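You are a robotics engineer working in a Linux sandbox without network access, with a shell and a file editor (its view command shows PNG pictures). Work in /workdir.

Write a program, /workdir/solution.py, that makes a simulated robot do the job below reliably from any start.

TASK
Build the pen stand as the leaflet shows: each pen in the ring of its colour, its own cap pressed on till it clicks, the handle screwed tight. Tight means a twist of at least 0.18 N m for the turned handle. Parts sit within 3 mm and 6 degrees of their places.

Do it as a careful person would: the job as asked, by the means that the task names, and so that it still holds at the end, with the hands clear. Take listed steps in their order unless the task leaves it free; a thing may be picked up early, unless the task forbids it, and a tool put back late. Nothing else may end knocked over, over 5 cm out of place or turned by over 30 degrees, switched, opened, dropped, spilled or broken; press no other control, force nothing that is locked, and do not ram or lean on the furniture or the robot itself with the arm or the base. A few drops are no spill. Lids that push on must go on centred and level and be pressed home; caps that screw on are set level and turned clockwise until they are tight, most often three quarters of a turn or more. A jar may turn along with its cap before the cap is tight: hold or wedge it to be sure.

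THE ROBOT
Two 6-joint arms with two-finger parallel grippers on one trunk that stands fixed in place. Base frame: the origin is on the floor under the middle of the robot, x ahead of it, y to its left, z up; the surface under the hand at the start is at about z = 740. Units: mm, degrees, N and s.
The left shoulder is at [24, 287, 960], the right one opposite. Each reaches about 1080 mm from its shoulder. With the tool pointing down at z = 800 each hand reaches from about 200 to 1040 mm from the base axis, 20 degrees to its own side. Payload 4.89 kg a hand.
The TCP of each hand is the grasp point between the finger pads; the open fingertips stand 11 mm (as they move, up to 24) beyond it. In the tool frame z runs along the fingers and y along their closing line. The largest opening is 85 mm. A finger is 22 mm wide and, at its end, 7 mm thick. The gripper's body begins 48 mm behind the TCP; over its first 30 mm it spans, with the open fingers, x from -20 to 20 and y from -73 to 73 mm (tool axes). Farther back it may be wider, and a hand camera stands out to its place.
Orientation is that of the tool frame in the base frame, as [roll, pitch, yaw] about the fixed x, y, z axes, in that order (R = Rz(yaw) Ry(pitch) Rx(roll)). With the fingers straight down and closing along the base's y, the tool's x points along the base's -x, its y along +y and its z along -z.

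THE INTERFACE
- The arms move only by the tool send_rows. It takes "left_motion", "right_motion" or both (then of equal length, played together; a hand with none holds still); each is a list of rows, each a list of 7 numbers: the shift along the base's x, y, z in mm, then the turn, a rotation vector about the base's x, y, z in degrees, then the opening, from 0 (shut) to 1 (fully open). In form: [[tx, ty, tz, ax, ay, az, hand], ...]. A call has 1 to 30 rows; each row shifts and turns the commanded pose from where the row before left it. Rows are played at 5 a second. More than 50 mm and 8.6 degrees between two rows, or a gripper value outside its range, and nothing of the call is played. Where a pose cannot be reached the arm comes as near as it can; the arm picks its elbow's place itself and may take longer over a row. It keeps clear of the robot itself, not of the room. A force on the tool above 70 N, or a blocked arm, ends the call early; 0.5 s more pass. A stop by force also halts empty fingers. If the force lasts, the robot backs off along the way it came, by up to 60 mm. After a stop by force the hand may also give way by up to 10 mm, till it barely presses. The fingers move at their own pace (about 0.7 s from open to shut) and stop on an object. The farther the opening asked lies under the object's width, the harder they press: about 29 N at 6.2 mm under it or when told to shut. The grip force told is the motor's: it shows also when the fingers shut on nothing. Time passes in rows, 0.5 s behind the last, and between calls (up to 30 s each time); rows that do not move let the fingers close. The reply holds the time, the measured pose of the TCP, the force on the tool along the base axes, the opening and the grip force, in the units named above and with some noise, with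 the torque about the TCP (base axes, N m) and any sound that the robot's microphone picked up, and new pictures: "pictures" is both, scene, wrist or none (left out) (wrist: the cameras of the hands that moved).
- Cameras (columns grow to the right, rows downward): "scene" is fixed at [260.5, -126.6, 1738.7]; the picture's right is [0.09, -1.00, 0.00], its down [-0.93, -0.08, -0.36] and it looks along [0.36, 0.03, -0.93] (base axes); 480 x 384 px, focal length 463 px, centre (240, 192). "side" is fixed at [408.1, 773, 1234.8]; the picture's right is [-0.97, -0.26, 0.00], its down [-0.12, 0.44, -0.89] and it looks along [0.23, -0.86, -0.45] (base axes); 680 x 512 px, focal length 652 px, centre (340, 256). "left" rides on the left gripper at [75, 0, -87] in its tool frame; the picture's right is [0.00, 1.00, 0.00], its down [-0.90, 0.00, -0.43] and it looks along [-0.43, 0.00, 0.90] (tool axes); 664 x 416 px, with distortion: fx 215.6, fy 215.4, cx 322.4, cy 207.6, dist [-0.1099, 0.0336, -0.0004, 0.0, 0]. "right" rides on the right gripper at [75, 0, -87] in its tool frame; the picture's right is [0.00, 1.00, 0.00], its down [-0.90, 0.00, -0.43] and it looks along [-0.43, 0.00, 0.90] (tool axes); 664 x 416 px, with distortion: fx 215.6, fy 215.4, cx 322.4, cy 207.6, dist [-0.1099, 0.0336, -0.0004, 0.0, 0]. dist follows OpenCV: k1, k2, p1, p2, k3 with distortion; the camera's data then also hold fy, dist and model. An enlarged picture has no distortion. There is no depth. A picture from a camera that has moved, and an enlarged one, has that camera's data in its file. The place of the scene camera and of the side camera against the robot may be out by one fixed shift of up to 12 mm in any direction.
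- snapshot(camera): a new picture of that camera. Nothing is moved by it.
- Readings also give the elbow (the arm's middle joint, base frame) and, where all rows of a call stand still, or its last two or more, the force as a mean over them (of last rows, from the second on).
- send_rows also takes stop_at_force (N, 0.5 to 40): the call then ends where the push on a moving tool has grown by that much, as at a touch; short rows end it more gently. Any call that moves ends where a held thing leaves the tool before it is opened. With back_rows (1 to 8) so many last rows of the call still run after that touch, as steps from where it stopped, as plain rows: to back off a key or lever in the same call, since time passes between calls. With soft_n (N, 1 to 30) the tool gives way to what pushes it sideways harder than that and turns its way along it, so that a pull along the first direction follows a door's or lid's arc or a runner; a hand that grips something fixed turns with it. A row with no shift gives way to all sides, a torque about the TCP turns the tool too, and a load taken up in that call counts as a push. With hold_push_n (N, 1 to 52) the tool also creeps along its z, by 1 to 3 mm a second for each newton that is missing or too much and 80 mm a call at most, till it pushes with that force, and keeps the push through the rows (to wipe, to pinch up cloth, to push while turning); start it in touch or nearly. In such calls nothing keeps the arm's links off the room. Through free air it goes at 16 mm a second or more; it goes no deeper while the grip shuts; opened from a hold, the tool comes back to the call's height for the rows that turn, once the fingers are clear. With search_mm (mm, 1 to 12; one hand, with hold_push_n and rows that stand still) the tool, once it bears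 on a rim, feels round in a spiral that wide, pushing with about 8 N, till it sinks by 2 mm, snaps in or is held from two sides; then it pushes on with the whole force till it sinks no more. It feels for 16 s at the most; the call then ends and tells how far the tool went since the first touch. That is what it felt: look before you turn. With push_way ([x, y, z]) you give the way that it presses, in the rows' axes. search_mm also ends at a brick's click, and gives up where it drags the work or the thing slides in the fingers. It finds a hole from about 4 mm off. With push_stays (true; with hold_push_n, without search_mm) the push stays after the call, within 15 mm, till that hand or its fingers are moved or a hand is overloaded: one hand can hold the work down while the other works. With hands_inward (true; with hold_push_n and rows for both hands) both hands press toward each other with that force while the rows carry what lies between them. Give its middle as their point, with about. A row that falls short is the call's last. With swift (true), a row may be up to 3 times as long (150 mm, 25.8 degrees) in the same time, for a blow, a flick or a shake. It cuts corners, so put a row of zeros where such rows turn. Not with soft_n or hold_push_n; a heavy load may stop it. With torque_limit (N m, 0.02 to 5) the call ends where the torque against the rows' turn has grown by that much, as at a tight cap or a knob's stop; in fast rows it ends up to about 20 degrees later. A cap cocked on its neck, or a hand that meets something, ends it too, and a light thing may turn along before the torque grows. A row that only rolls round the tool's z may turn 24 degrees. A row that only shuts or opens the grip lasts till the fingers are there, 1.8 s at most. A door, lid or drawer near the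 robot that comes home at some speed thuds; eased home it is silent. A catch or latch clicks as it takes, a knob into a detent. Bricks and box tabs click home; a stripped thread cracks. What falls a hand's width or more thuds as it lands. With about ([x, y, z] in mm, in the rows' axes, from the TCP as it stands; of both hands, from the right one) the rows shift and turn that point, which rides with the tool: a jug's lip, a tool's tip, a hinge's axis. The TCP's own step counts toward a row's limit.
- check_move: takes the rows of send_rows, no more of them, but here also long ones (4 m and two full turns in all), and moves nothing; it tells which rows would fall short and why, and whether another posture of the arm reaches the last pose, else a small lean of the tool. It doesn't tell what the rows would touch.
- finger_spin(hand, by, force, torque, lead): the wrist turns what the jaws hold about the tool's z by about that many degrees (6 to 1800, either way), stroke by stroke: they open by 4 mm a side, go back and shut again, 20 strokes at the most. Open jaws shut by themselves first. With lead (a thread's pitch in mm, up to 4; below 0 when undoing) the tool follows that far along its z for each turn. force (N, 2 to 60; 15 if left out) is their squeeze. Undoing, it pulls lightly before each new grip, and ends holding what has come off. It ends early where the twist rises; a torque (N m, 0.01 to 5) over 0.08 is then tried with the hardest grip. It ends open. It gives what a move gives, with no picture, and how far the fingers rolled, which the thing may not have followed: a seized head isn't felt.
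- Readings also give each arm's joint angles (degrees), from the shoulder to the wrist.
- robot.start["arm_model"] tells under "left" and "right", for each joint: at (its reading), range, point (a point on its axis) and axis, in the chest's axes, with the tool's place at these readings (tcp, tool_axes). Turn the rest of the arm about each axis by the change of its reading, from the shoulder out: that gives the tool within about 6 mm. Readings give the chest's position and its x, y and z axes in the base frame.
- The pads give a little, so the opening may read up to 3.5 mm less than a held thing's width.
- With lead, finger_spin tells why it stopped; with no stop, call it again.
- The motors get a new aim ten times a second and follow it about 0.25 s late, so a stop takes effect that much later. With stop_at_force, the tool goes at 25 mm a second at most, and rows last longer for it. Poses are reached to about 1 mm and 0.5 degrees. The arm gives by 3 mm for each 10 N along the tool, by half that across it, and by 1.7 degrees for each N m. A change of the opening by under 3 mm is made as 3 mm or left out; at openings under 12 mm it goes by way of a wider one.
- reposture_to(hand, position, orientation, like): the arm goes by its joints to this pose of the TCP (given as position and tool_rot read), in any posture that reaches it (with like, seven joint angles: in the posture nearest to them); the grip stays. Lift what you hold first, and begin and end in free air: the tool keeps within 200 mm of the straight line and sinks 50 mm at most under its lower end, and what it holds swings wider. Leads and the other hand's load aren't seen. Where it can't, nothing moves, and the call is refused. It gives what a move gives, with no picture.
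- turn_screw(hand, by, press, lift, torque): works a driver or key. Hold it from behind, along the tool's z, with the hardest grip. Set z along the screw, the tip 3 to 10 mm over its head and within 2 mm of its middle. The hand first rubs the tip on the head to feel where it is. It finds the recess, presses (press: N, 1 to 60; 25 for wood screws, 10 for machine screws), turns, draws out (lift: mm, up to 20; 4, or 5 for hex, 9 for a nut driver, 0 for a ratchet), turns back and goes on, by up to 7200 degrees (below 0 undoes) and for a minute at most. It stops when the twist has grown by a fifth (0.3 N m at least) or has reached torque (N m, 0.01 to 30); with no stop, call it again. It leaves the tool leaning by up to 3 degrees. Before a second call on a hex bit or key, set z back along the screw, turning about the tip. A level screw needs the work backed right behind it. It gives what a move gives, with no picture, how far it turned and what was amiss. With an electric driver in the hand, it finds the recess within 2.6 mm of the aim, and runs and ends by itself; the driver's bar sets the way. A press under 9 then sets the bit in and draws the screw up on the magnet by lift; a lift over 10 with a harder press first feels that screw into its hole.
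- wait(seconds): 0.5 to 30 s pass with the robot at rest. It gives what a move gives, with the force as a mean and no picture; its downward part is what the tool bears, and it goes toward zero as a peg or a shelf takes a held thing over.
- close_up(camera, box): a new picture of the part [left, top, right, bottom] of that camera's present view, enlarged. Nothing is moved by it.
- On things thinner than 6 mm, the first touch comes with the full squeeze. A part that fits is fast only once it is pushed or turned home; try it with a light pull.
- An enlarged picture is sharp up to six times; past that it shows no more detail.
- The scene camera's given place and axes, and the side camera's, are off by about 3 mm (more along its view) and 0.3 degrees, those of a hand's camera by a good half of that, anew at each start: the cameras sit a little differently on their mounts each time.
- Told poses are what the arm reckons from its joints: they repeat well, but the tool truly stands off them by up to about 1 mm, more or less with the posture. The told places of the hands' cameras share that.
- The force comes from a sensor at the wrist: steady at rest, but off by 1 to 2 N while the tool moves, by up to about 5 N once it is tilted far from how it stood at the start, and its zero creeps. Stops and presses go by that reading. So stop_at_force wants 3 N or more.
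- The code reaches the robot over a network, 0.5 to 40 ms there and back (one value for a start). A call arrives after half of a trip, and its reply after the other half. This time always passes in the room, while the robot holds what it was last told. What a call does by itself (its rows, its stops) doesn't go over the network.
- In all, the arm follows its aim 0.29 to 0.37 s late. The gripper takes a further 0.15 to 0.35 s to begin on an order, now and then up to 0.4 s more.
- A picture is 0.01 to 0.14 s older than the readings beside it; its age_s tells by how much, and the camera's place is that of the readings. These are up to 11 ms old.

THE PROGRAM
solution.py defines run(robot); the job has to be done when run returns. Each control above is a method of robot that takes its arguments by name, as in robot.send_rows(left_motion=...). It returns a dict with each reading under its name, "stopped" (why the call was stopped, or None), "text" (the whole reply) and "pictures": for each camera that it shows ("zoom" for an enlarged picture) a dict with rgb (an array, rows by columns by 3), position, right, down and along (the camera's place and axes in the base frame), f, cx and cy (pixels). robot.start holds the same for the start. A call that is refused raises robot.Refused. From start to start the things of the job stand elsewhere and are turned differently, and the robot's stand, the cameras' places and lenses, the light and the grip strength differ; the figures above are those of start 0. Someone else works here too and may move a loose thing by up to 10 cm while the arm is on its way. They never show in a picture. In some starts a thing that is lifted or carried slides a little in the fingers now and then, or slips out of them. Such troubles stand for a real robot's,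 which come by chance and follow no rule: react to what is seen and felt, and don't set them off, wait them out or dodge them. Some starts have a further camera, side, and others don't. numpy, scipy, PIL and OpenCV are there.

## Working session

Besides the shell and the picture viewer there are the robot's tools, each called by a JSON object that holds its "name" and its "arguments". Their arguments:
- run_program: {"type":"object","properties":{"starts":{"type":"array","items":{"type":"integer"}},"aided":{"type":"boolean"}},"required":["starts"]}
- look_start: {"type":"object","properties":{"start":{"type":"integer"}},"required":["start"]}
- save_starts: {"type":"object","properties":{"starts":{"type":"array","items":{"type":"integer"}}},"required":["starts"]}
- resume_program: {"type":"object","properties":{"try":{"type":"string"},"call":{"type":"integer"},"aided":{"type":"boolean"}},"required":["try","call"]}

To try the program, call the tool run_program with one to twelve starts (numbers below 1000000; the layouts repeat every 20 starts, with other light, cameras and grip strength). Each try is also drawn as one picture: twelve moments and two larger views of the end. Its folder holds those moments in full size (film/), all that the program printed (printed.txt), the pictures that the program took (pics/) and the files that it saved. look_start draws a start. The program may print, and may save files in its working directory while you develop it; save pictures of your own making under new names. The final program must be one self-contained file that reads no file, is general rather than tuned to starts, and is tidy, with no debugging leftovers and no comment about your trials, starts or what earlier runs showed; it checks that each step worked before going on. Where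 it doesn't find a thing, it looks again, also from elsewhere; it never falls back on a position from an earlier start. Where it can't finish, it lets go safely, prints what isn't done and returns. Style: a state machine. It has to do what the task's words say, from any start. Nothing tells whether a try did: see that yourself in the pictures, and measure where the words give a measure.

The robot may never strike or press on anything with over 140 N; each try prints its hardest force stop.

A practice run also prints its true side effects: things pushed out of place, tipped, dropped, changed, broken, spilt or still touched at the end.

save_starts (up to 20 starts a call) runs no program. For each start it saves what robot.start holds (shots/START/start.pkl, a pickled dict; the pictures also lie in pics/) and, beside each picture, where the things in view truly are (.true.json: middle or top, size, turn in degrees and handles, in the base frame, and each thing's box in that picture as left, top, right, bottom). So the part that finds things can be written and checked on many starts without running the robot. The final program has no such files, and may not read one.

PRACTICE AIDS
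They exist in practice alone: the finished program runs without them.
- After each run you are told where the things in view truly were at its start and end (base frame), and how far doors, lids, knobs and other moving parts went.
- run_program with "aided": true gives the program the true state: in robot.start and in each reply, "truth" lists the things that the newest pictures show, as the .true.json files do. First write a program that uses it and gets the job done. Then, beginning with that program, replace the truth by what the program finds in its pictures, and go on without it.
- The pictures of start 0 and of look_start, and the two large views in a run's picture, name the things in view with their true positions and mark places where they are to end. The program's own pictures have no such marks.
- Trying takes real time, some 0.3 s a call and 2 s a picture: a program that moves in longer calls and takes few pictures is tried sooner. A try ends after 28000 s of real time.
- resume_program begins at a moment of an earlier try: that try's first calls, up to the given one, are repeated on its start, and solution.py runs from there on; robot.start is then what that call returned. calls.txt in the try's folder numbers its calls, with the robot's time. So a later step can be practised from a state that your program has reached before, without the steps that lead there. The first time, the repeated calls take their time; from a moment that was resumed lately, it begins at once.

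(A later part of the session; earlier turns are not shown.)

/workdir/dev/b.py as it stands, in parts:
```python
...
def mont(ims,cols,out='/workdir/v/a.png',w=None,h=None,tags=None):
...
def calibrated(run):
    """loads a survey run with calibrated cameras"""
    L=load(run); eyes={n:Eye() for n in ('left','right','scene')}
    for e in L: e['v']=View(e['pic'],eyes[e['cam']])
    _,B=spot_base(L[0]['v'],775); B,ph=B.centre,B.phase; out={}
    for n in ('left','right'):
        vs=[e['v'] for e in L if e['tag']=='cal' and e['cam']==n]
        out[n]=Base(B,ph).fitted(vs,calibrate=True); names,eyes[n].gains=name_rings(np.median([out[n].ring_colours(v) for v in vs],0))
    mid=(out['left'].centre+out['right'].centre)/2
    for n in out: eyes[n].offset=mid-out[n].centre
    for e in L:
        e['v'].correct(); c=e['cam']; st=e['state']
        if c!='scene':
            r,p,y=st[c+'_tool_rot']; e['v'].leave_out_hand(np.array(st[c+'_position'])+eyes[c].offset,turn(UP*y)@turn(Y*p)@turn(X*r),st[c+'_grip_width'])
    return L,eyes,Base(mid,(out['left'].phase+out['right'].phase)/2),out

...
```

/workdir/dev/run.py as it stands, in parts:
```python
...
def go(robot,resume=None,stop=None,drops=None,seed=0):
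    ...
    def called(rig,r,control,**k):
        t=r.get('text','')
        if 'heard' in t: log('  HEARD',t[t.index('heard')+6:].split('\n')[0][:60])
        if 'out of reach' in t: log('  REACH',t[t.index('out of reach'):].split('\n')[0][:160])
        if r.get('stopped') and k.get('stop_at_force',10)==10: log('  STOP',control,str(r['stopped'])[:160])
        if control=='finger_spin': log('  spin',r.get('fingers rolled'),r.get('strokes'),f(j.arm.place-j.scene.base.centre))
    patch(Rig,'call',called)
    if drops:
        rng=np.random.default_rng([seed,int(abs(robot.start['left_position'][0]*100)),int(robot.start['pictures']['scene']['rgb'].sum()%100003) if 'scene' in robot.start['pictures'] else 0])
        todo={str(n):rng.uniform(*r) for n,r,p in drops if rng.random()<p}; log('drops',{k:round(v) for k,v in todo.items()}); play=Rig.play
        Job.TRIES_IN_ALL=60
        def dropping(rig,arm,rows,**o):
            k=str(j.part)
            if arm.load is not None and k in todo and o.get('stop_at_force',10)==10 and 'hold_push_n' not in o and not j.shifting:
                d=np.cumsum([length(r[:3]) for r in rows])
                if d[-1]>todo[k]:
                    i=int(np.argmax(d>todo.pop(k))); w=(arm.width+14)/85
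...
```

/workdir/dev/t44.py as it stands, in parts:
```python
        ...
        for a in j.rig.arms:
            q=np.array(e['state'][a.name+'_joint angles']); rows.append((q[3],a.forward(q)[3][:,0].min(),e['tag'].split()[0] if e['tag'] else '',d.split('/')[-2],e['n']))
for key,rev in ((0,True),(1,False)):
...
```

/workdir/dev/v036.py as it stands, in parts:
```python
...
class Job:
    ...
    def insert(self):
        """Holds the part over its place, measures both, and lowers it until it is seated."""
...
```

{"name": "run_program", "arguments": {"starts": [300,301,302,303,304,305,306,307,308,309,310,311]}}

```text
start 300: the program ran to its end; ended at 1111 s after 560 calls; force stops 0; side effects: none; picture: runs/036_start300/film.png
truly, at the start (base frame, mm): wooden sleeve middle [686.0, 106.0, 771.0], turned 100.0 degrees; clear guide disc middle [756.0, 290.0, 761.0], turned 4.0 degrees; red paint pen middle [595.0, 139.0, 812.0], turned -90.0 degrees; orange paint pen middle [775.0, 115.0, 812.0], turned -90.0 degrees; yellow paint pen middle [595.0, 280.0, 812.0], turned -90.0 degrees; green paint pen middle [720.0, 115.0, 812.0], turned -90.0 degrees; blue paint pen middle [595.0, 186.0, 812.0], turned -90.0 degrees; purple paint pen middle [595.0, 92.0, 812.0], turned -90.0 degrees; pink paint pen middle [595.0, 233.0, 812.0], turned -90.0 degrees; red pen cap middle [741.0, -145.0, 759.0], turned 22.0 degrees; orange pen cap middle [487.0, -151.0, 748.0], turned 157.0 degrees; yellow pen cap middle [638.0, -141.0, 759.0], turned 27.0 degrees; green pen cap middle [587.0, -398.0, 748.0], turned -38.0 degrees; blue pen cap middle [636.0, -301.0, 759.0], turned -117.0 degrees; purple pen cap middle [688.0, -295.0, 759.0], turned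 -103.0 degrees; pink pen cap middle [775.0, -326.0, 759.0], turned -38.0 degrees
truly, at the end (base frame, mm): wooden sleeve middle [650.0, -19.0, 795.0], turned 100.0 degrees; clear guide disc middle [650.0, -19.0, 825.0], turned 12.0 degrees; red paint pen middle [601.0, -19.0, 824.0], turned -31.0 degrees; orange paint pen middle [619.0, -58.0, 824.0], turned -170.0 degrees; yellow paint pen middle [661.0, -68.0, 824.0], turned -51.0 degrees; green paint pen middle [695.0, -42.0, 824.0], turned -80.0 degrees; blue paint pen middle [696.0, 1.0, 824.0], turned 39.0 degrees; purple paint pen middle [663.0, 29.0, 824.0], turned -141.0 degrees; pink paint pen middle [620.0, 20.0, 824.0], turned -77.0 degrees; red pen cap middle [601.0, -19.0, 872.0], turned 178.0 degrees; orange pen cap middle [619.0, -58.0, 872.0], turned 124.0 degrees; yellow pen cap middle [661.0, -68.0, 872.0], turned 179.0 degrees; green pen cap middle [695.0, -42.0, 872.0], turned 179.0 degrees; blue pen cap middle [696.0, 1.0, 872.0], turned 140.0 degrees; purple pen cap middle [663.0, 29.0, 872.0], turned -180.0 degrees; pink pen cap middle [620.0, 20.0, 872.0], turned -160.0 degrees
the sleeve is in its place
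the disc is in its place
the red pen is in its place
the orange pen is in its place
the yellow pen is in its place
the green pen is in its place
the blue pen is in its place
the purple pen is in its place
the pink pen is in its place
the red cap is in its place
the orange cap is in its place
the yellow cap is in its place
the green cap is in its place
the blue cap is in its place
the purple cap is in its place
the pink cap is in its place
the handle is in its place
the pen stand is built

start 301: the program ran to its end; ended at 1208 s after 588 calls; force stops 0; side effects: none; picture: runs/036_start301/film.png
truly, at the start (base frame, mm): wooden sleeve middle [532.0, -162.0, 751.0], turned 95.0 degrees; clear guide disc middle [749.0, 355.0, 761.0], turned -122.0 degrees; red paint pen middle [595.0, 189.0, 812.0], turned -90.0 degrees; orange paint pen middle [775.0, 165.0, 812.0], turned -90.0 degrees; yellow paint pen middle [595.0, 330.0, 812.0], turned -90.0 degrees; green paint pen middle [720.0, 165.0, 812.0], turned -90.0 degrees; blue paint pen middle [595.0, 236.0, 812.0], turned -90.0 degrees; purple paint pen middle [595.0, 142.0, 812.0], turned -90.0 degrees; pink paint pen middle [595.0, 283.0, 812.0], turned -90.0 degrees; red pen cap middle [751.0, -308.0, 759.0], turned -174.0 degrees; orange pen cap middle [644.0, -99.0, 759.0], turned 35.0 degrees; yellow pen cap middle [717.0, -111.0, 759.0], turned -23.0 degrees; green pen cap middle [526.0, -294.0, 748.0], turned -39.0 degrees; blue pen cap middle [752.0, 57.0, 759.0], turned -49.0 degrees; purple pen cap middle [680.0, -215.0, 759.0], turned -36.0 degrees; pink pen cap middle [716.0, -216.0, 759.0], turned 134.0 degrees
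truly, at the end (base frame, mm): wooden sleeve middle [650.0, 30.0, 795.0], turned 179.0 degrees; clear guide disc middle [650.0, 29.0, 825.0], turned -141.0 degrees; red paint pen middle [601.0, 29.0, 824.0], turned -32.0 degrees; orange paint pen middle [619.0, -9.0, 824.0], turned -120.0 degrees; yellow paint pen middle [662.0, -19.0, 824.0], turned -33.0 degrees; green paint pen middle [695.0, 8.0, 824.0], turned -79.0 degrees; blue paint pen middle [695.0, 52.0, 824.0], turned 31.0 degrees; purple paint pen middle [661.0, 79.0, 824.0], turned -151.0 degrees; pink paint pen middle [619.0, 68.0, 824.0], turned -60.0 degrees; red pen cap middle [601.0, 29.0, 872.0], turned -180.0 degrees; orange pen cap middle [619.0, -9.0, 872.0], turned 160.0 degrees; yellow pen cap middle [662.0, -19.0, 872.0], turned 144.0 degrees; green pen cap middle [695.0, 8.0, 872.0], turned 180.0 degrees; blue pen cap middle [695.0, 52.0, 872.0], turned -40.0 degrees; purple pen cap middle [661.0, 79.0, 872.0], turned 160.0 degrees; pink pen cap middle [619.0, 68.0, 872.0], turned -152.0 degrees
the sleeve is in its place
the disc is in its place
the red pen is in its place
the orange pen is in its place
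the yellow pen is in its place
the green pen is in its place
the blue pen is in its place
the purple pen is in its place
the pink pen is in its place
the red cap is in its place
the orange cap is in its place
the yellow cap is in its place
the green cap is in its place
the purple cap is in its place
the pink cap is in its place
the blue cap is in its place
the handle is in its place
the pen stand is built

start 302: the program ran to its end; ended at 1155 s after 591 calls; force stops 0; side effects: none; picture: runs/036_start302/film.png
truly, at the start (base frame, mm): wooden sleeve middle [630.0, -171.0, 771.0], turned 160.0 degrees; clear guide disc middle [706.0, 272.0, 761.0], turned -3.0 degrees; red paint pen middle [545.0, 189.0, 812.0], turned -90.0 degrees; orange paint pen middle [725.0, 165.0, 812.0], turned -90.0 degrees; yellow paint pen middle [545.0, 330.0, 812.0], turned -90.0 degrees; green paint pen middle [670.0, 165.0, 812.0], turned -90.0 degrees; blue paint pen middle [545.0, 236.0, 812.0], turned -90.0 degrees; purple paint pen middle [545.0, 142.0, 812.0], turned -90.0 degrees; pink paint pen middle [545.0, 283.0, 812.0], turned -90.0 degrees; red pen cap middle [749.0, -229.0, 759.0], turned 30.0 degrees; orange pen cap middle [531.0, -116.0, 759.0], turned 38.0 degrees; yellow pen cap middle [472.0, -210.0, 748.0], turned 9.0 degrees; green pen cap middle [564.0, -268.0, 759.0], turned -45.0 degrees; blue pen cap middle [593.0, -84.0, 759.0], turned -40.0 degrees; purple pen cap middle [649.0, -307.0, 759.0], turned 122.0 degrees; pink pen cap middle [683.0, -112.0, 759.0], turned 136.0 degrees
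truly, at the end (base frame, mm): wooden sleeve middle [599.0, 30.0, 795.0], turned 159.0 degrees; clear guide disc middle [600.0, 29.0, 825.0], turned 12.0 degrees; red paint pen middle [550.0, 30.0, 824.0], turned -31.0 degrees; orange paint pen middle [569.0, -9.0, 824.0], turned -120.0 degrees; yellow paint pen middle [610.0, -19.0, 824.0], turned -51.0 degrees; green paint pen middle [645.0, 7.0, 824.0], turned -81.0 degrees; blue paint pen middle [645.0, 51.0, 824.0], turned 29.0 degrees; purple paint pen middle [611.0, 78.0, 824.0], turned -141.0 degrees; pink paint pen middle [570.0, 69.0, 824.0], turned -60.0 degrees; red pen cap middle [550.0, 30.0, 872.0], turned -179.0 degrees; orange pen cap middle [569.0, -9.0, 872.0], turned 161.0 degrees; yellow pen cap middle [610.0, -19.0, 872.0], turned -1.0 degrees; green pen cap middle [645.0, 7.0, 872.0], turned 3.0 degrees; blue pen cap middle [645.0, 51.0, 872.0], turned 140.0 degrees; purple pen cap middle [611.0, 78.0, 872.0], turned 179.0 degrees; pink pen cap middle [570.0, 69.0, 872.0], turned -161.0 degrees
set_aside: the right arm was stopped: stopped in row 7 (right hand): the held thing left the tool; the commanded pose is now the measured one
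the sleeve is in its place
the disc is in its place
the red pen is in its place
the orange pen is in its place
the yellow pen is in its place
the green pen is in its place
the blue pen is in its place
the purple pen is in its place
the pink pen is in its place
the red cap is in its place
the orange cap is in its place
the yellow cap is in its place
the green cap is in its place
the blue cap is in its place
the purple cap is in its place
the pink cap is in its place
the handle is in its place
the pen stand is built

start 303: the program ran to its end; ended at 1186 s after 571 calls; force stops 0; side effects: none; picture: runs/036_start303/film.png
truly, at the start (base frame, mm): wooden sleeve middle [655.0, -177.0, 771.0], turned -119.0 degrees; clear guide disc middle [652.0, 374.0, 761.0], turned 160.0 degrees; red paint pen middle [495.0, 239.0, 812.0], turned -90.0 degrees; orange paint pen middle [675.0, 215.0, 812.0], turned -90.0 degrees; yellow paint pen middle [495.0, 380.0, 812.0], turned -90.0 degrees; green paint pen middle [620.0, 215.0, 812.0], turned -90.0 degrees; blue paint pen middle [495.0, 286.0, 812.0], turned -90.0 degrees; purple paint pen middle [495.0, 192.0, 812.0], turned -90.0 degrees; pink paint pen middle [495.0, 333.0, 812.0], turned -90.0 degrees; red pen cap middle [445.0, -145.0, 756.0], turned -100.0 degrees; orange pen cap middle [568.0, -248.0, 759.0], turned -168.0 degrees; yellow pen cap middle [700.0, -183.0, 759.0], turned -96.0 degrees; green pen cap middle [439.0, -249.0, 755.0], turned 81.0 degrees; blue pen cap middle [728.0, -159.0, 748.0], turned 4.0 degrees; purple pen cap middle [662.0, -107.0, 759.0], turned 12.0 degrees; pink pen cap middle [477.0, -59.0, 759.0], turned 161.0 degrees
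truly, at the end (base frame, mm): wooden sleeve middle [550.0, 80.0, 795.0], turned -118.0 degrees; clear guide disc middle [550.0, 79.0, 825.0], turned 116.0 degrees; red paint pen middle [501.0, 79.0, 824.0], turned -30.0 degrees; orange paint pen middle [519.0, 40.0, 824.0], turned -170.0 degrees; yellow paint pen middle [562.0, 31.0, 824.0], turned -50.0 degrees; green paint pen middle [596.0, 58.0, 824.0], turned -80.0 degrees; blue paint pen middle [595.0, 101.0, 824.0], turned 31.0 degrees; purple paint pen middle [561.0, 129.0, 824.0], turned -140.0 degrees; pink paint pen middle [519.0, 119.0, 824.0], turned -60.0 degrees; red pen cap middle [501.0, 79.0, 872.0], turned 179.0 degrees; orange pen cap middle [519.0, 40.0, 872.0], turned 172.0 degrees; yellow pen cap middle [562.0, 31.0, 872.0], turned -178.0 degrees; green pen cap middle [596.0, 58.0, 872.0], turned -178.0 degrees; blue pen cap middle [595.0, 101.0, 872.0], turned -86.0 degrees; purple pen cap middle [561.0, 129.0, 872.0], turned -179.0 degrees; pink pen cap middle [519.0, 119.0, 872.0], turned -159.0 degrees
the sleeve is in its place
the disc is in its place
the red pen is in its place
the orange pen is in its place
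the yellow pen is in its place
the green pen is in its place
the blue pen is in its place
the purple pen is in its place
the pink pen is in its place
the red cap is in its place
the orange cap is in its place
the yellow cap is in its place
the green cap is in its place
the blue cap is in its place
the purple cap is in its place
the pink cap is in its place
the handle is in its place
the pen stand is built

start 304: the program ran to its end; ended at 1264 s after 624 calls; force stops 0; side effects: none; picture: runs/036_start304/film.png
truly, at the start (base frame, mm): wooden sleeve middle [659.0, 89.0, 771.0], turned 85.0 degrees; clear guide disc middle [665.0, 379.0, 761.0], turned 1.0 degrees; red paint pen middle [495.0, 239.0, 812.0], turned -90.0 degrees; orange paint pen middle [675.0, 215.0, 812.0], turned -90.0 degrees; yellow paint pen middle [495.0, 380.0, 812.0], turned -90.0 degrees; green paint pen middle [620.0, 215.0, 812.0], turned -90.0 degrees; blue paint pen middle [495.0, 286.0, 812.0], turned -90.0 degrees; purple paint pen middle [495.0, 192.0, 812.0], turned -90.0 degrees; pink paint pen middle [495.0, 333.0, 812.0], turned -90.0 degrees; red pen cap middle [465.0, -184.0, 759.0], turned -160.0 degrees; orange pen cap middle [674.0, -240.0, 759.0], turned 12.0 degrees; yellow pen cap middle [611.0, -32.0, 759.0], turned 9.0 degrees; green pen cap middle [465.0, -270.0, 756.0], turned -158.0 degrees; blue pen cap middle [637.0, -227.0, 759.0], turned -14.0 degrees; purple pen cap middle [658.0, -77.0, 759.0], turned -30.0 degrees; pink pen cap middle [435.0, -146.0, 748.0], turned 175.0 degrees
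truly, at the end (base frame, mm): wooden sleeve middle [550.0, 80.0, 795.0], turned 85.0 degrees; clear guide disc middle [551.0, 80.0, 825.0], turned -39.0 degrees; red paint pen middle [500.0, 80.0, 824.0], turned -30.0 degrees; orange paint pen middle [518.0, 41.0, 824.0], turned -160.0 degrees; yellow paint pen middle [562.0, 31.0, 824.0], turned -49.0 degrees; green paint pen middle [596.0, 59.0, 824.0], turned -79.0 degrees; blue paint pen middle [595.0, 103.0, 824.0], turned 30.0 degrees; purple paint pen middle [561.0, 128.0, 824.0], turned -140.0 degrees; pink paint pen middle [519.0, 119.0, 824.0], turned -60.0 degrees; red pen cap middle [500.0, 80.0, 872.0], turned -163.0 degrees; orange pen cap middle [518.0, 41.0, 872.0], turned 169.0 degrees; yellow pen cap middle [562.0, 31.0, 872.0], turned 179.0 degrees; green pen cap middle [596.0, 59.0, 872.0], turned 166.0 degrees; blue pen cap middle [595.0, 103.0, 872.0], turned 140.0 degrees; purple pen cap middle [561.0, 128.0, 872.0], turned -179.0 degrees; pink pen cap middle [519.0, 119.0, 872.0], turned 117.0 degrees
the sleeve is in its place
pick: the left arm was stopped: stopped in row 4 (left hand): the held thing left the tool; the commanded pose is now the measured one
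the disc is in its place
the red pen is in its place
the orange pen is in its place
the yellow pen is in its place
the green pen is in its place
the blue pen is in its place
the purple pen is in its place
the pink pen is in its place
the red cap is in its place
the orange cap is in its place
the yellow cap is in its place
the green cap is in its place
the blue cap is in its place
the purple cap is in its place
the pink cap is in its place
the handle is in its place
the pen stand is built

start 305: the program ran to its end; ended at 1186 s after 601 calls; force stops 0; side effects: none; picture: runs/036_start305/film.png
truly, at the start (base frame, mm): wooden sleeve middle [689.0, 253.0, 771.0], turned -37.0 degrees; clear guide disc middle [782.0, 384.0, 761.0], turned -81.0 degrees; red paint pen middle [595.0, 239.0, 812.0], turned -90.0 degrees; orange paint pen middle [775.0, 215.0, 812.0], turned -90.0 degrees; yellow paint pen middle [595.0, 380.0, 812.0], turned -90.0 degrees; green paint pen middle [720.0, 215.0, 812.0], turned -90.0 degrees; blue paint pen middle [595.0, 286.0, 812.0], turned -90.0 degrees; purple paint pen middle [595.0, 192.0, 812.0], turned -90.0 degrees; pink paint pen middle [595.0, 333.0, 812.0], turned -90.0 degrees; red pen cap middle [542.0, 55.0, 755.0], turned 61.0 degrees; orange pen cap middle [757.0, 46.0, 759.0], turned 54.0 degrees; yellow pen cap middle [725.0, -19.0, 759.0], turned 80.0 degrees; green pen cap middle [502.0, -283.0, 748.0], turned 45.0 degrees; blue pen cap middle [606.0, -63.0, 759.0], turned -89.0 degrees; purple pen cap middle [732.0, -214.0, 759.0], turned 177.0 degrees; pink pen cap middle [818.0, -181.0, 748.0], turned -178.0 degrees
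truly, at the end (base frame, mm): wooden sleeve middle [650.0, 80.0, 795.0], turned 5.0 degrees; clear guide disc middle [650.0, 81.0, 825.0], turned -87.0 degrees; red paint pen middle [600.0, 77.0, 824.0], turned -27.0 degrees; orange paint pen middle [621.0, 39.0, 824.0], turned -167.0 degrees; yellow paint pen middle [664.0, 32.0, 824.0], turned -46.0 degrees; green paint pen middle [697.0, 61.0, 824.0], turned -77.0 degrees; blue paint pen middle [694.0, 105.0, 824.0], turned 33.0 degrees; purple paint pen middle [658.0, 130.0, 824.0], turned -150.0 degrees; pink paint pen middle [617.0, 117.0, 824.0], turned -56.0 degrees; red pen cap middle [600.0, 77.0, 872.0], turned -158.0 degrees; orange pen cap middle [621.0, 39.0, 872.0], turned 164.0 degrees; yellow pen cap middle [664.0, 32.0, 872.0], turned -178.0 degrees; green pen cap middle [697.0, 61.0, 872.0], turned -176.0 degrees; blue pen cap middle [694.0, 105.0, 872.0], turned 142.0 degrees; purple pen cap middle [658.0, 130.0, 872.0], turned -151.0 degrees; pink pen cap middle [617.0, 117.0, 872.0], turned -170.0 degrees
the sleeve is in its place
the disc is in its place
the red pen is in its place
the orange pen is in its place
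the yellow pen is in its place
the green pen is in its place
the blue pen is in its place
the purple pen is in its place
the pink pen is in its place
the red cap is in its place
the orange cap is in its place
the yellow cap is in its place
the green cap is in its place
the blue cap is in its place
the purple cap is in its place
the pink cap is in its place
hand_over: the right arm was stopped: stopped in row 5 (right hand): the held thing left the tool; the commanded pose is now the measured one
the handle is in its place
the pen stand is built

start 306: the program ran to its end; ended at 1153 s after 565 calls; force stops 0; side effects: none; picture: runs/036_start306/film.png
truly, at the start (base frame, mm): wooden sleeve middle [475.0, -288.0, 771.0], turned -175.0 degrees; clear guide disc middle [707.0, 244.0, 761.0], turned -150.0 degrees; red paint pen middle [495.0, 89.0, 812.0], turned -90.0 degrees; orange paint pen middle [675.0, 65.0, 812.0], turned -90.0 degrees; yellow paint pen middle [495.0, 230.0, 812.0], turned -90.0 degrees; green paint pen middle [620.0, 65.0, 812.0], turned -90.0 degrees; blue paint pen middle [495.0, 136.0, 812.0], turned -90.0 degrees; purple paint pen middle [495.0, 42.0, 812.0], turned -90.0 degrees; pink paint pen middle [495.0, 183.0, 812.0], turned -90.0 degrees; red pen cap middle [656.0, -161.0, 759.0], turned 134.0 degrees; orange pen cap middle [613.0, -169.0, 759.0], turned -73.0 degrees; yellow pen cap middle [600.0, -337.0, 759.0], turned -36.0 degrees; green pen cap middle [434.0, -438.0, 748.0], turned -46.0 degrees; blue pen cap middle [664.0, -205.0, 759.0], turned 87.0 degrees; purple pen cap middle [680.0, -315.0, 759.0], turned 46.0 degrees; pink pen cap middle [540.0, -249.0, 759.0], turned 19.0 degrees
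truly, at the end (base frame, mm): wooden sleeve middle [549.0, -70.0, 795.0], turned -179.0 degrees; clear guide disc middle [549.0, -70.0, 825.0], turned -143.0 degrees; red paint pen middle [499.0, -68.0, 824.0], turned -31.0 degrees; orange paint pen middle [518.0, -108.0, 824.0], turned -149.0 degrees; yellow paint pen middle [560.0, -119.0, 824.0], turned -52.0 degrees; green paint pen middle [594.0, -93.0, 824.0], turned -81.0 degrees; blue paint pen middle [595.0, -49.0, 824.0], turned 29.0 degrees; purple paint pen middle [562.0, -21.0, 824.0], turned -142.0 degrees; pink paint pen middle [520.0, -29.0, 824.0], turned -62.0 degrees; red pen cap middle [499.0, -68.0, 872.0], turned 177.0 degrees; orange pen cap middle [518.0, -108.0, 872.0], turned 167.0 degrees; yellow pen cap middle [559.0, -119.0, 872.0], turned 179.0 degrees; green pen cap middle [594.0, -93.0, 872.0], turned -179.0 degrees; blue pen cap middle [595.0, -49.0, 872.0], turned 136.0 degrees; purple pen cap middle [562.0, -21.0, 872.0], turned 178.0 degrees; pink pen cap middle [520.0, -29.0, 872.0], turned -161.0 degrees
the sleeve is in its place
the disc is in its place
the red pen is in its place
the orange pen is in its place
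the yellow pen is in its place
the green pen is in its place
the blue pen is in its place
the purple pen is in its place
the pink pen is in its place
the red cap is in its place
the orange cap is in its place
the yellow cap is in its place
the green cap is in its place
the blue cap is in its place
the purple cap is in its place
the pink cap is in its place
the handle is in its place
the pen stand is built

start 307: the program ran to its end; ended at 1108 s after 538 calls; force stops 0; side effects: none; picture: runs/036_start307/film.png
truly, at the start (base frame, mm): wooden sleeve middle [712.0, 129.0, 771.0], turned -25.0 degrees; clear guide disc middle [654.0, 333.0, 761.0], turned 98.0 degrees; red paint pen middle [545.0, 239.0, 812.0], turned -90.0 degrees; orange paint pen middle [725.0, 215.0, 812.0], turned -90.0 degrees; yellow paint pen middle [545.0, 380.0, 812.0], turned -90.0 degrees; green paint pen middle [670.0, 215.0, 812.0], turned -90.0 degrees; blue paint pen middle [545.0, 286.0, 812.0], turned -90.0 degrees; purple paint pen middle [545.0, 192.0, 812.0], turned -90.0 degrees; pink paint pen middle [545.0, 333.0, 812.0], turned -90.0 degrees; red pen cap middle [648.0, -26.0, 759.0], turned 134.0 degrees; orange pen cap middle [694.0, -35.0, 759.0], turned 104.0 degrees; yellow pen cap middle [712.0, -91.0, 759.0], turned 81.0 degrees; green pen cap middle [507.0, -225.0, 759.0], turned 29.0 degrees; blue pen cap middle [724.0, -204.0, 759.0], turned -23.0 degrees; purple pen cap middle [669.0, -255.0, 759.0], turned 113.0 degrees; pink pen cap middle [590.0, 196.0, 759.0], turned 71.0 degrees
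truly, at the end (base frame, mm): wooden sleeve middle [602.0, 80.0, 795.0], turned -31.0 degrees; clear guide disc middle [601.0, 79.0, 825.0], turned 110.0 degrees; red paint pen middle [552.0, 85.0, 824.0], turned -36.0 degrees; orange paint pen middle [566.0, 44.0, 824.0], turned -176.0 degrees; yellow paint pen middle [607.0, 30.0, 824.0], turned -56.0 degrees; green paint pen middle [644.0, 53.0, 824.0], turned -87.0 degrees; blue paint pen middle [649.0, 97.0, 824.0], turned 25.0 degrees; purple paint pen middle [618.0, 127.0, 824.0], turned -146.0 degrees; pink paint pen middle [574.0, 122.0, 824.0], turned -66.0 degrees; red pen cap middle [552.0, 85.0, 872.0], turned 171.0 degrees; orange pen cap middle [566.0, 44.0, 872.0], turned 164.0 degrees; yellow pen cap middle [607.0, 30.0, 872.0], turned 173.0 degrees; green pen cap middle [644.0, 53.0, 872.0], turned 173.0 degrees; blue pen cap middle [649.0, 97.0, 872.0], turned 133.0 degrees; purple pen cap middle [618.0, 127.0, 872.0], turned 174.0 degrees; pink pen cap middle [574.0, 122.0, 872.0], turned 13.0 degrees
the sleeve is in its place
the disc is in its place
the red pen is in its place
the orange pen is in its place
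the yellow pen is in its place
the green pen is in its place
the blue pen is in its place
the purple pen is in its place
the pink pen is in its place
the red cap is in its place
the orange cap is in its place
the yellow cap is in its place
the green cap is in its place
the blue cap is in its place
the purple cap is in its place
the pink cap is in its place
the handle is in its place
the pen stand is built

start 308: the program ran to its end; ended at 1102 s after 547 calls; force stops 0; side effects: none; picture: runs/036_start308/film.png
truly, at the start (base frame, mm): wooden sleeve middle [694.0, -331.0, 771.0], turned 84.0 degrees; clear guide disc middle [673.0, 288.0, 761.0], turned 106.0 degrees; red paint pen middle [545.0, 139.0, 812.0], turned -90.0 degrees; orange paint pen middle [725.0, 115.0, 812.0], turned -90.0 degrees; yellow paint pen middle [545.0, 280.0, 812.0], turned -90.0 degrees; green paint pen middle [670.0, 115.0, 812.0], turned -90.0 degrees; blue paint pen middle [545.0, 186.0, 812.0], turned -90.0 degrees; purple paint pen middle [545.0, 92.0, 812.0], turned -90.0 degrees; pink paint pen middle [545.0, 233.0, 812.0], turned -90.0 degrees; red pen cap middle [671.0, -189.0, 759.0], turned -102.0 degrees; orange pen cap middle [714.0, -168.0, 759.0], turned 64.0 degrees; yellow pen cap middle [672.0, -273.0, 759.0], turned 7.0 degrees; green pen cap middle [486.0, -383.0, 748.0], turned -113.0 degrees; blue pen cap middle [578.0, -248.0, 759.0], turned 164.0 degrees; purple pen cap middle [580.0, -143.0, 759.0], turned -83.0 degrees; pink pen cap middle [703.0, 53.0, 759.0], turned 45.0 degrees
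truly, at the end (base frame, mm): wooden sleeve middle [600.0, -19.0, 795.0], turned 84.0 degrees; clear guide disc middle [600.0, -20.0, 825.0], turned 116.0 degrees; red paint pen middle [551.0, -20.0, 824.0], turned -31.0 degrees; orange paint pen middle [569.0, -59.0, 824.0], turned -170.0 degrees; yellow paint pen middle [612.0, -68.0, 824.0], turned -50.0 degrees; green paint pen middle [645.0, -42.0, 824.0], turned -80.0 degrees; blue paint pen middle [645.0, 2.0, 824.0], turned 30.0 degrees; purple paint pen middle [611.0, 28.0, 824.0], turned -140.0 degrees; pink paint pen middle [570.0, 19.0, 824.0], turned -60.0 degrees; red pen cap middle [551.0, -20.0, 872.0], turned 179.0 degrees; orange pen cap middle [569.0, -59.0, 872.0], turned 173.0 degrees; yellow pen cap middle [612.0, -68.0, 872.0], turned -179.0 degrees; green pen cap middle [645.0, -42.0, 872.0], turned 179.0 degrees; blue pen cap middle [645.0, 2.0, 872.0], turned 129.0 degrees; purple pen cap middle [611.0, 28.0, 872.0], turned -172.0 degrees; pink pen cap middle [570.0, 19.0, 872.0], turned 24.0 degrees
the sleeve is in its place
the disc is in its place
the red pen is in its place
the orange pen is in its place
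the yellow pen is in its place
the green pen is in its place
the blue pen is in its place
the purple pen is in its place
the pink pen is in its place
the red cap is in its place
the orange cap is in its place
the yellow cap is in its place
the green cap is in its place
the blue cap is in its place
the purple cap is in its place
the pink cap is in its place
the handle is in its place
the pen stand is built

start 309: the program ran to its end; ended at 1138 s after 584 calls; force stops 0; side effects: none; picture: runs/036_start309/film.png
truly, at the start (base frame, mm): wooden sleeve middle [700.0, -90.0, 771.0], turned -174.0 degrees; clear guide disc middle [675.0, 361.0, 761.0], turned 142.0 degrees; red paint pen middle [545.0, 189.0, 812.0], turned -90.0 degrees; orange paint pen middle [725.0, 165.0, 812.0], turned -90.0 degrees; yellow paint pen middle [545.0, 330.0, 812.0], turned -90.0 degrees; green paint pen middle [670.0, 165.0, 812.0], turned -90.0 degrees; blue paint pen middle [545.0, 236.0, 812.0], turned -90.0 degrees; purple paint pen middle [545.0, 142.0, 812.0], turned -90.0 degrees; pink paint pen middle [545.0, 283.0, 812.0], turned -90.0 degrees; red pen cap middle [648.0, -291.0, 759.0], turned -32.0 degrees; orange pen cap middle [703.0, 40.0, 759.0], turned 99.0 degrees; yellow pen cap middle [567.0, -191.0, 759.0], turned 10.0 degrees; green pen cap middle [513.0, -243.0, 759.0], turned -109.0 degrees; blue pen cap middle [661.0, -160.0, 759.0], turned -149.0 degrees; purple pen cap middle [583.0, -295.0, 759.0], turned -96.0 degrees; pink pen cap middle [555.0, -82.0, 759.0], turned 25.0 degrees
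truly, at the end (base frame, mm): wooden sleeve middle [600.0, 30.0, 795.0], turned 180.0 degrees; clear guide disc middle [600.0, 30.0, 825.0], turned 168.0 degrees; red paint pen middle [550.0, 28.0, 824.0], turned -29.0 degrees; orange paint pen middle [569.0, -9.0, 824.0], turned -168.0 degrees; yellow paint pen middle [612.0, -19.0, 824.0], turned -49.0 degrees; green paint pen middle [646.0, 9.0, 824.0], turned -79.0 degrees; blue paint pen middle [645.0, 52.0, 824.0], turned 31.0 degrees; purple paint pen middle [610.0, 79.0, 824.0], turned -130.0 degrees; pink paint pen middle [568.0, 67.0, 824.0], turned -59.0 degrees; red pen cap middle [550.0, 28.0, 872.0], turned -179.0 degrees; orange pen cap middle [569.0, -9.0, 872.0], turned -11.0 degrees; yellow pen cap middle [612.0, -19.0, 872.0], turned -177.0 degrees; green pen cap middle [646.0, 9.0, 872.0], turned 154.0 degrees; blue pen cap middle [645.0, 52.0, 872.0], turned 139.0 degrees; purple pen cap middle [610.0, 79.0, 872.0], turned -179.0 degrees; pink pen cap middle [568.0, 67.0, 872.0], turned -160.0 degrees
the sleeve is in its place
insert: the left arm was stopped: stopped in row 4 (left hand): the held thing left the tool; the commanded pose is now the measured one
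the disc is in its place
the red pen is in its place
the orange pen is in its place
the yellow pen is in its place
the green pen is in its place
the blue pen is in its place
the purple pen is in its place
the pink pen is in its place
the red cap is in its place
the orange cap is in its place
the yellow cap is in its place
the green cap is in its place
the blue cap is in its place
the purple cap is in its place
the pink cap is in its place
the handle is in its place
the pen stand is built

start 310: the program ran to its end; ended at 1224 s after 587 calls; force stops 0; side effects: none; picture: runs/036_start310/film.png
truly, at the start (base frame, mm): wooden sleeve middle [740.0, -241.0, 771.0], turned 52.0 degrees; clear guide disc middle [749.0, 393.0, 761.0], turned -30.0 degrees; red paint pen middle [595.0, 239.0, 812.0], turned -90.0 degrees; orange paint pen middle [775.0, 215.0, 812.0], turned -90.0 degrees; yellow paint pen middle [595.0, 380.0, 812.0], turned -90.0 degrees; green paint pen middle [720.0, 215.0, 812.0], turned -90.0 degrees; blue paint pen middle [595.0, 286.0, 812.0], turned -90.0 degrees; purple paint pen middle [595.0, 192.0, 812.0], turned -90.0 degrees; pink paint pen middle [595.0, 333.0, 812.0], turned -90.0 degrees; red pen cap middle [608.0, -178.0, 759.0], turned 85.0 degrees; orange pen cap middle [710.0, -142.0, 759.0], turned -102.0 degrees; yellow pen cap middle [530.0, -199.0, 748.0], turned 11.0 degrees; green pen cap middle [537.0, -299.0, 748.0], turned -126.0 degrees; blue pen cap middle [800.0, -159.0, 759.0], turned -129.0 degrees; purple pen cap middle [621.0, -42.0, 759.0], turned 72.0 degrees; pink pen cap middle [728.0, 249.0, 759.0], turned -109.0 degrees
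truly, at the end (base frame, mm): wooden sleeve middle [650.0, 80.0, 795.0], turned 52.0 degrees; clear guide disc middle [650.0, 79.0, 825.0], turned -39.0 degrees; red paint pen middle [601.0, 79.0, 824.0], turned -30.0 degrees; orange paint pen middle [619.0, 41.0, 824.0], turned -170.0 degrees; yellow paint pen middle [661.0, 31.0, 824.0], turned -50.0 degrees; green paint pen middle [696.0, 58.0, 824.0], turned -80.0 degrees; blue paint pen middle [696.0, 101.0, 824.0], turned 45.0 degrees; purple paint pen middle [662.0, 128.0, 824.0], turned -141.0 degrees; pink paint pen middle [619.0, 119.0, 824.0], turned -60.0 degrees; red pen cap middle [601.0, 79.0, 872.0], turned -180.0 degrees; orange pen cap middle [619.0, 41.0, 872.0], turned 170.0 degrees; yellow pen cap middle [661.0, 31.0, 872.0], turned 37.0 degrees; green pen cap middle [696.0, 58.0, 872.0], turned 73.0 degrees; blue pen cap middle [696.0, 101.0, 872.0], turned 141.0 degrees; purple pen cap middle [662.0, 128.0, 872.0], turned 162.0 degrees; pink pen cap middle [619.0, 119.0, 872.0], turned 21.0 degrees
the sleeve is in its place
the disc is in its place
the red pen is in its place
the orange pen is in its place
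the yellow pen is in its place
the green pen is in its place
the blue pen is in its place
the purple pen is in its place
the pink pen is in its place
the red cap is in its place
the orange cap is in its place
the yellow cap is in its place
the green cap is in its place
the blue cap is in its place
the purple cap is in its place
the pink cap is in its place
the handle is in its place
the pen stand is built

start 311: the program ran to its end; ended at 1089 s after 551 calls; force stops 0; side effects: none; picture: runs/036_start311/film.png
truly, at the start (base frame, mm): wooden sleeve middle [659.0, -257.0, 771.0], turned -55.0 degrees; clear guide disc middle [777.0, 409.0, 761.0], turned 171.0 degrees; red paint pen middle [595.0, 239.0, 812.0], turned -90.0 degrees; orange paint pen middle [775.0, 215.0, 812.0], turned -90.0 degrees; yellow paint pen middle [595.0, 380.0, 812.0], turned -90.0 degrees; green paint pen middle [720.0, 215.0, 812.0], turned -90.0 degrees; blue paint pen middle [595.0, 286.0, 812.0], turned -90.0 degrees; purple paint pen middle [595.0, 192.0, 812.0], turned -90.0 degrees; pink paint pen middle [595.0, 333.0, 812.0], turned -90.0 degrees; red pen cap middle [500.0, -155.0, 748.0], turned -153.0 degrees; orange pen cap middle [622.0, -143.0, 759.0], turned -54.0 degrees; yellow pen cap middle [557.0, -37.0, 759.0], turned 59.0 degrees; green pen cap middle [613.0, -300.0, 748.0], turned -2.0 degrees; blue pen cap middle [763.0, -226.0, 759.0], turned 97.0 degrees; purple pen cap middle [750.0, -86.0, 759.0], turned 142.0 degrees; pink pen cap middle [714.0, -58.0, 759.0], turned 93.0 degrees
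truly, at the end (base frame, mm): wooden sleeve middle [650.0, 80.0, 795.0], turned -54.0 degrees; clear guide disc middle [651.0, 80.0, 825.0], turned 168.0 degrees; red paint pen middle [601.0, 80.0, 824.0], turned -29.0 degrees; orange paint pen middle [621.0, 41.0, 824.0], turned -159.0 degrees; yellow paint pen middle [663.0, 32.0, 824.0], turned -49.0 degrees; green paint pen middle [697.0, 60.0, 824.0], turned -79.0 degrees; blue paint pen middle [695.0, 103.0, 824.0], turned 31.0 degrees; purple paint pen middle [661.0, 129.0, 824.0], turned -139.0 degrees; pink paint pen middle [619.0, 119.0, 824.0], turned -59.0 degrees; red pen cap middle [601.0, 80.0, 872.0], turned 145.0 degrees; orange pen cap middle [621.0, 41.0, 872.0], turned 171.0 degrees; yellow pen cap middle [663.0, 32.0, 872.0], turned -177.0 degrees; green pen cap middle [697.0, 60.0, 872.0], turned -178.0 degrees; blue pen cap middle [695.0, 103.0, 872.0], turned 142.0 degrees; purple pen cap middle [661.0, 129.0, 872.0], turned -177.0 degrees; pink pen cap middle [619.0, 119.0, 872.0], turned -157.0 degrees
the sleeve is in its place
the disc is in its place
the red pen is in its place
the orange pen is in its place
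the yellow pen is in its place
the green pen is in its place
the blue pen is in its place
the purple pen is in its place
the pink pen is in its place
the red cap is in its place
the orange cap is in its place
the yellow cap is in its place
the green cap is in its place
the blue cap is in its place
the pink cap is in its place
the purple cap is in its place
the handle is in its place
the pen stand is built
```

```bash
cd /workdir/dev && ls ../runs/036_start307 ../runs/036_start307/film | head -30 && grep -h "finger_spin" ../runs/036_start30[57]/calls.txt | cut -c1-400; cat > t46.py <<'E'
from b import *
ims=[];tags=[]
for d in sorted(glob.glob('/workdir/runs/'+sys.argv[1])):
    f=sorted(glob.glob(d+'/pics/*_zoom.png'),key=lambda p:int(os.path.basename(p).split('_')[0]))[-1]
    ims.append(cv2.imread(f)[:,:,::-1].copy()); tags.append(d.split('start')[-1])
mont(ims,4,w=330,h=210,tags=tags)
E
python t46.py '036*'
```

```text
../runs/036_start307:
calls.txt
film
film.png
pics
printed.txt
solution.py

../runs/036_start307/film:
00_0s.png
01_34s.png
02_84s.png
03_127s.png
04_187s.png
05_269s.png
06_343s.png
07_480s.png
08_669s.png
09_830s.png
10_972s.png
11_1108s.png
592 1133.0 s finger_spin
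593 1178.5 s finger_spin
525 1047.8 s finger_spin
526 1095.5 s finger_spin
```

View /workdir/v/a.png

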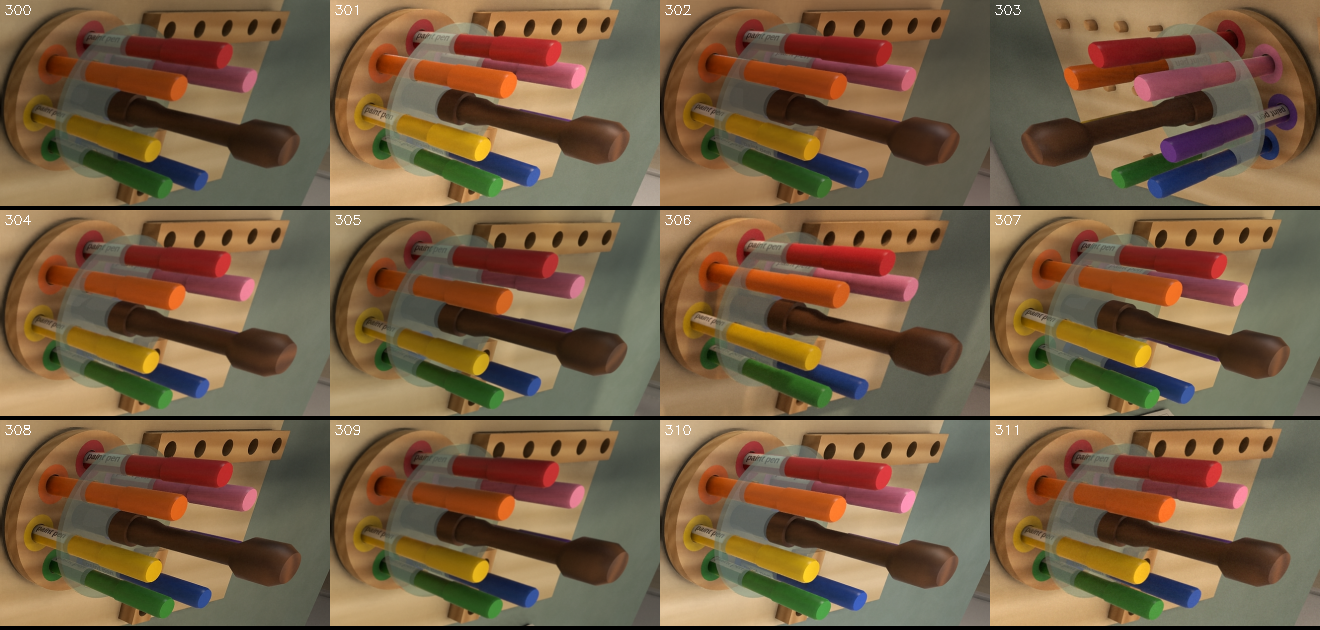

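```bash
cd /workdir && grep -n "spin\|STOP" runs/033_start22[23]/dev.txt | cut -c1-260; cat > solution.py <<'E'
import sys; sys.path.insert(0,'/workdir/dev')
from b import *
def run(robot):
    print(robot.start['text'][:420].replace('\n',' | '))
    h='left' if robot.start['left_position'][2]<robot.start['right_position'][2] else 'right'
    go=lambda rows,**k:robot.send_rows(**{h+'_motion':rows},**k)
    def seen():
        T={t['name']:t for t in robot.snapshot(camera='right' if h=='left' else 'left')['truth']}
        return [T[n]['centre'][:2] for n in('red pen cap','blue pen cap') if n in T]
    r0=go([[0]*6+[.45]]*3); z=np.array(r0[h+'_torque']); r=go([[0]*7]*4); print(h,r[h+'_grip_width'],r[h+'_joint angles'][6],z,r[h+'_torque'],r[h+'_force'],seen())
    for step,n in((-1.5,8),(1.5,22)):
        out=[]
        for i in range(n):
            r=go([[0,0,0,0,0,step,0]]+[[0]*7]*2); out.append(round(r[h+'_torque'][2]-z[2],3))
        print(step,out,r[h+'_force'],seen())
E
```

```text
runs/033_start222/dev.txt:195:  spin 940.0 6 [0.5,0.7,168.0]
runs/033_start222/dev.txt:196:  STOP finger_spin the twist at the wrist rose to the torque asked for
runs/033_start222/dev.txt:197:  spin 361.0 5 [0.9,0.8,167.1]
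runs/033_start223/dev.txt:206:  spin 890.0 6 [-0.1,-0.5,170.9]
runs/033_start223/dev.txt:207:  STOP finger_spin the twist at the wrist rose to the torque asked for
runs/033_start223/dev.txt:208:  spin 433.0 5 [0.1,0.4,170.3]
```

{"name": "resume_program", "arguments": {"try": "036_start307", "call": 526, "aided": true}}

```text
start 307: the program ran to its end; ended at 1138 s after 35 calls; force stops 0; side effects: pen handle is still touched; picture: runs/037_start307/film.png
truly, at the start (base frame, mm): wooden sleeve middle [712.0, 129.0, 771.0], turned -25.0 degrees; clear guide disc middle [654.0, 333.0, 761.0], turned 98.0 degrees; red paint pen middle [545.0, 239.0, 812.0], turned -90.0 degrees; orange paint pen middle [725.0, 215.0, 812.0], turned -90.0 degrees; yellow paint pen middle [545.0, 380.0, 812.0], turned -90.0 degrees; green paint pen middle [670.0, 215.0, 812.0], turned -90.0 degrees; blue paint pen middle [545.0, 286.0, 812.0], turned -90.0 degrees; purple paint pen middle [545.0, 192.0, 812.0], turned -90.0 degrees; pink paint pen middle [545.0, 333.0, 812.0], turned -90.0 degrees; red pen cap middle [648.0, -26.0, 759.0], turned 134.0 degrees; orange pen cap middle [694.0, -35.0, 759.0], turned 104.0 degrees; yellow pen cap middle [712.0, -91.0, 759.0], turned 81.0 degrees; green pen cap middle [507.0, -225.0, 759.0], turned 29.0 degrees; blue pen cap middle [724.0, -204.0, 759.0], turned -23.0 degrees; purple pen cap middle [669.0, -255.0, 759.0], turned 113.0 degrees; pink pen cap middle [590.0, 196.0, 759.0], turned 71.0 degrees
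truly, at the end (base frame, mm): wooden sleeve middle [602.0, 80.0, 795.0], turned -31.0 degrees; clear guide disc middle [601.0, 79.0, 825.0], turned 110.0 degrees; red paint pen middle [552.0, 84.0, 824.0], turned -36.0 degrees; orange paint pen middle [566.0, 44.0, 824.0], turned -176.0 degrees; yellow paint pen middle [607.0, 30.0, 824.0], turned -56.0 degrees; green paint pen middle [644.0, 53.0, 824.0], turned -87.0 degrees; blue paint pen middle [649.0, 97.0, 824.0], turned 25.0 degrees; purple paint pen middle [618.0, 127.0, 824.0], turned -146.0 degrees; pink paint pen middle [574.0, 122.0, 824.0], turned -66.0 degrees; red pen cap middle [552.0, 84.0, 872.0], turned 171.0 degrees; orange pen cap middle [566.0, 44.0, 872.0], turned 164.0 degrees; yellow pen cap middle [607.0, 30.0, 872.0], turned 173.0 degrees; green pen cap middle [644.0, 53.0, 872.0], turned 173.0 degrees; blue pen cap middle [649.0, 97.0, 872.0], turned 133.0 degrees; purple pen cap middle [618.0, 127.0, 872.0], turned 175.0 degrees; pink pen cap middle [574.0, 122.0, 872.0], turned 13.0 degrees
t: 1095.5 | left_position: [599.8, 79.9, 944.4] | left_tool_rot: [179.8, 0.5, 157.9] | left_force: [-1.3, 0.1, -0.1] | left_mean force: [-1.1, 0.21, -0.11] | left_torque: [-0.03, -0.21, 0.0] | left_grip_width: 40.8 | left_finger_force: 0.1 | left_joint angles: [20.2, 23.1, 0.0, 91.9, 115.4, 90.2, -2.0] | left_elbow: [213.9, 356.0, 1350.9] | right_position: [589.5, -200.2, 991.4] | right_tool_rot: [154.9, 0.3, -179.9] | right_force: [-0.4, -
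left 26.8 -2.0 [-0.04 -0.17  0.  ] [-0.04, -0.21, 0.0] [-1.5, 0.2, -0.1] [[552.0, 85.0], [649.0, 97.0]]
-1.5 [np.float64(0.23), np.float64(0.21), np.float64(0.25), np.float64(0.3), np.float64(0.31), np.float64(0.31), np.float64(0.33), np.float64(0.35)] [-1.0, 0.4, 0.6] [[552.0, 85.0], [649.0, 97.0]]
1.5 [np.float64(-0.28), np.float64(-0.3), np.float64(-0.29), np.float64(-0.26), np.float64(-0.29), np.float64(-0.2), np.float64(-0.21), np.float64(-0.18), np.float64(-0.17), np.float64(-0.14), np.float64(-0.15), np.float64(-0.12), np.float64(-0.15), np.float64(-0.13), np.float64(-0.08), np.float64(-0.08), np.float64(-0.07), np.float64(-0.08), np.float64(-0.08), np.float64(-0.07), np.float64(-0.06), np.float64(-0.07)] [-0.7, 0.2, 0.1] [[552.0, 84.0], [649.0, 97.0]]
```

```bash
cd /workdir && cat > solution.py <<'E'
import sys; sys.path.insert(0,'/workdir/dev')
from b import *
def run(robot):
    h='left' if robot.start['left_position'][2]<robot.start['right_position'][2] else 'right'
    go=lambda rows,**k:robot.send_rows(**{h+'_motion':rows},**k)
    def seen():
        T={t['name']:t for t in robot.snapshot(camera='right' if h=='left' else 'left')['truth']}
        return [T[n]['centre'][:2] for n in('red pen cap','blue pen cap') if n in T]
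    r0=go([[0]*6+[.45]]*3); r=go([[0]*7]*4)
    for k in range(6):
        out=[]
        for i in range(8):
            r=go([[0,0,0,0,0,-1.5,0]]+[[0]*7]*2); out.append(r[h+'_torque'][2])
            if 'heard' in r['text']: out.append(r['text'][r['text'].index('heard'):][:40])
        print(out,seen())
E
```

```text
(no output)
```

{"name": "resume_program", "arguments": {"try": "036_start307", "call": 526, "aided": true}}

```text
start 307: the program ran to its end; ended at 1161 s after 56 calls; force stops 0; side effects: pen handle is still touched; picture: runs/038_start307/film.png
truly, at the start (base frame, mm): wooden sleeve middle [712.0, 129.0, 771.0], turned -25.0 degrees; clear guide disc middle [654.0, 333.0, 761.0], turned 98.0 degrees; red paint pen middle [545.0, 239.0, 812.0], turned -90.0 degrees; orange paint pen middle [725.0, 215.0, 812.0], turned -90.0 degrees; yellow paint pen middle [545.0, 380.0, 812.0], turned -90.0 degrees; green paint pen middle [670.0, 215.0, 812.0], turned -90.0 degrees; blue paint pen middle [545.0, 286.0, 812.0], turned -90.0 degrees; purple paint pen middle [545.0, 192.0, 812.0], turned -90.0 degrees; pink paint pen middle [545.0, 333.0, 812.0], turned -90.0 degrees; red pen cap middle [648.0, -26.0, 759.0], turned 134.0 degrees; orange pen cap middle [694.0, -35.0, 759.0], turned 104.0 degrees; yellow pen cap middle [712.0, -91.0, 759.0], turned 81.0 degrees; green pen cap middle [507.0, -225.0, 759.0], turned 29.0 degrees; blue pen cap middle [724.0, -204.0, 759.0], turned -23.0 degrees; purple pen cap middle [669.0, -255.0, 759.0], turned 113.0 degrees; pink pen cap middle [590.0, 196.0, 759.0], turned 71.0 degrees
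truly, at the end (base frame, mm): wooden sleeve middle [601.0, 79.0, 795.0], turned -45.0 degrees; clear guide disc middle [600.0, 79.0, 825.0], turned 96.0 degrees; red paint pen middle [553.0, 95.0, 824.0], turned -49.0 degrees; orange paint pen middle [558.0, 53.0, 824.0], turned 171.0 degrees; yellow paint pen middle [594.0, 29.0, 824.0], turned -69.0 degrees; green paint pen middle [636.0, 43.0, 824.0], turned -100.0 degrees; blue paint pen middle [650.0, 85.0, 824.0], turned 11.0 degrees; purple paint pen middle [627.0, 122.0, 824.0], turned -159.0 degrees; pink paint pen middle [583.0, 127.0, 824.0], turned -80.0 degrees; red pen cap middle [553.0, 95.0, 872.0], turned 158.0 degrees; orange pen cap middle [558.0, 53.0, 872.0], turned 151.0 degrees; yellow pen cap middle [594.0, 29.0, 872.0], turned 160.0 degrees; green pen cap middle [636.0, 43.0, 872.0], turned 160.0 degrees; blue pen cap middle [650.0, 85.0, 872.0], turned 119.0 degrees; purple pen cap middle [627.0, 122.0, 872.0], turned 161.0 degrees; pink pen cap middle [583.0, 127.0, 872.0], turned -1.0 degrees
[0.23, 0.22, 0.24, 0.3, 0.3, 0.32, 0.34, 0.34] [[552.0, 85.0], [649.0, 97.0]]
[0.38, 0.37, 0.38, 0.37, 0.27, 0.32, 0.33, 0.37] [[552.0, 88.0], [649.0, 93.0]]
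[0.35, 0.43, 0.35, 0.39, 0.31, 0.39, 0.41, 0.36] [[552.0, 91.0], [650.0, 90.0]]
[0.36, 0.32, 0.31, 0.31, 0.3, 0.26, 0.28, 0.23] [[552.0, 91.0], [650.0, 90.0]]
[0.23, 0.21, 0.2, 0.18, 0.21, 0.27, 0.34, 0.22] [[552.0, 91.0], [650.0, 89.0]]
[0.42, 0.41, 0.4, 0.36, 0.32, 0.41, 0.44, 0.4] [[553.0, 95.0], [650.0, 85.0]]
```

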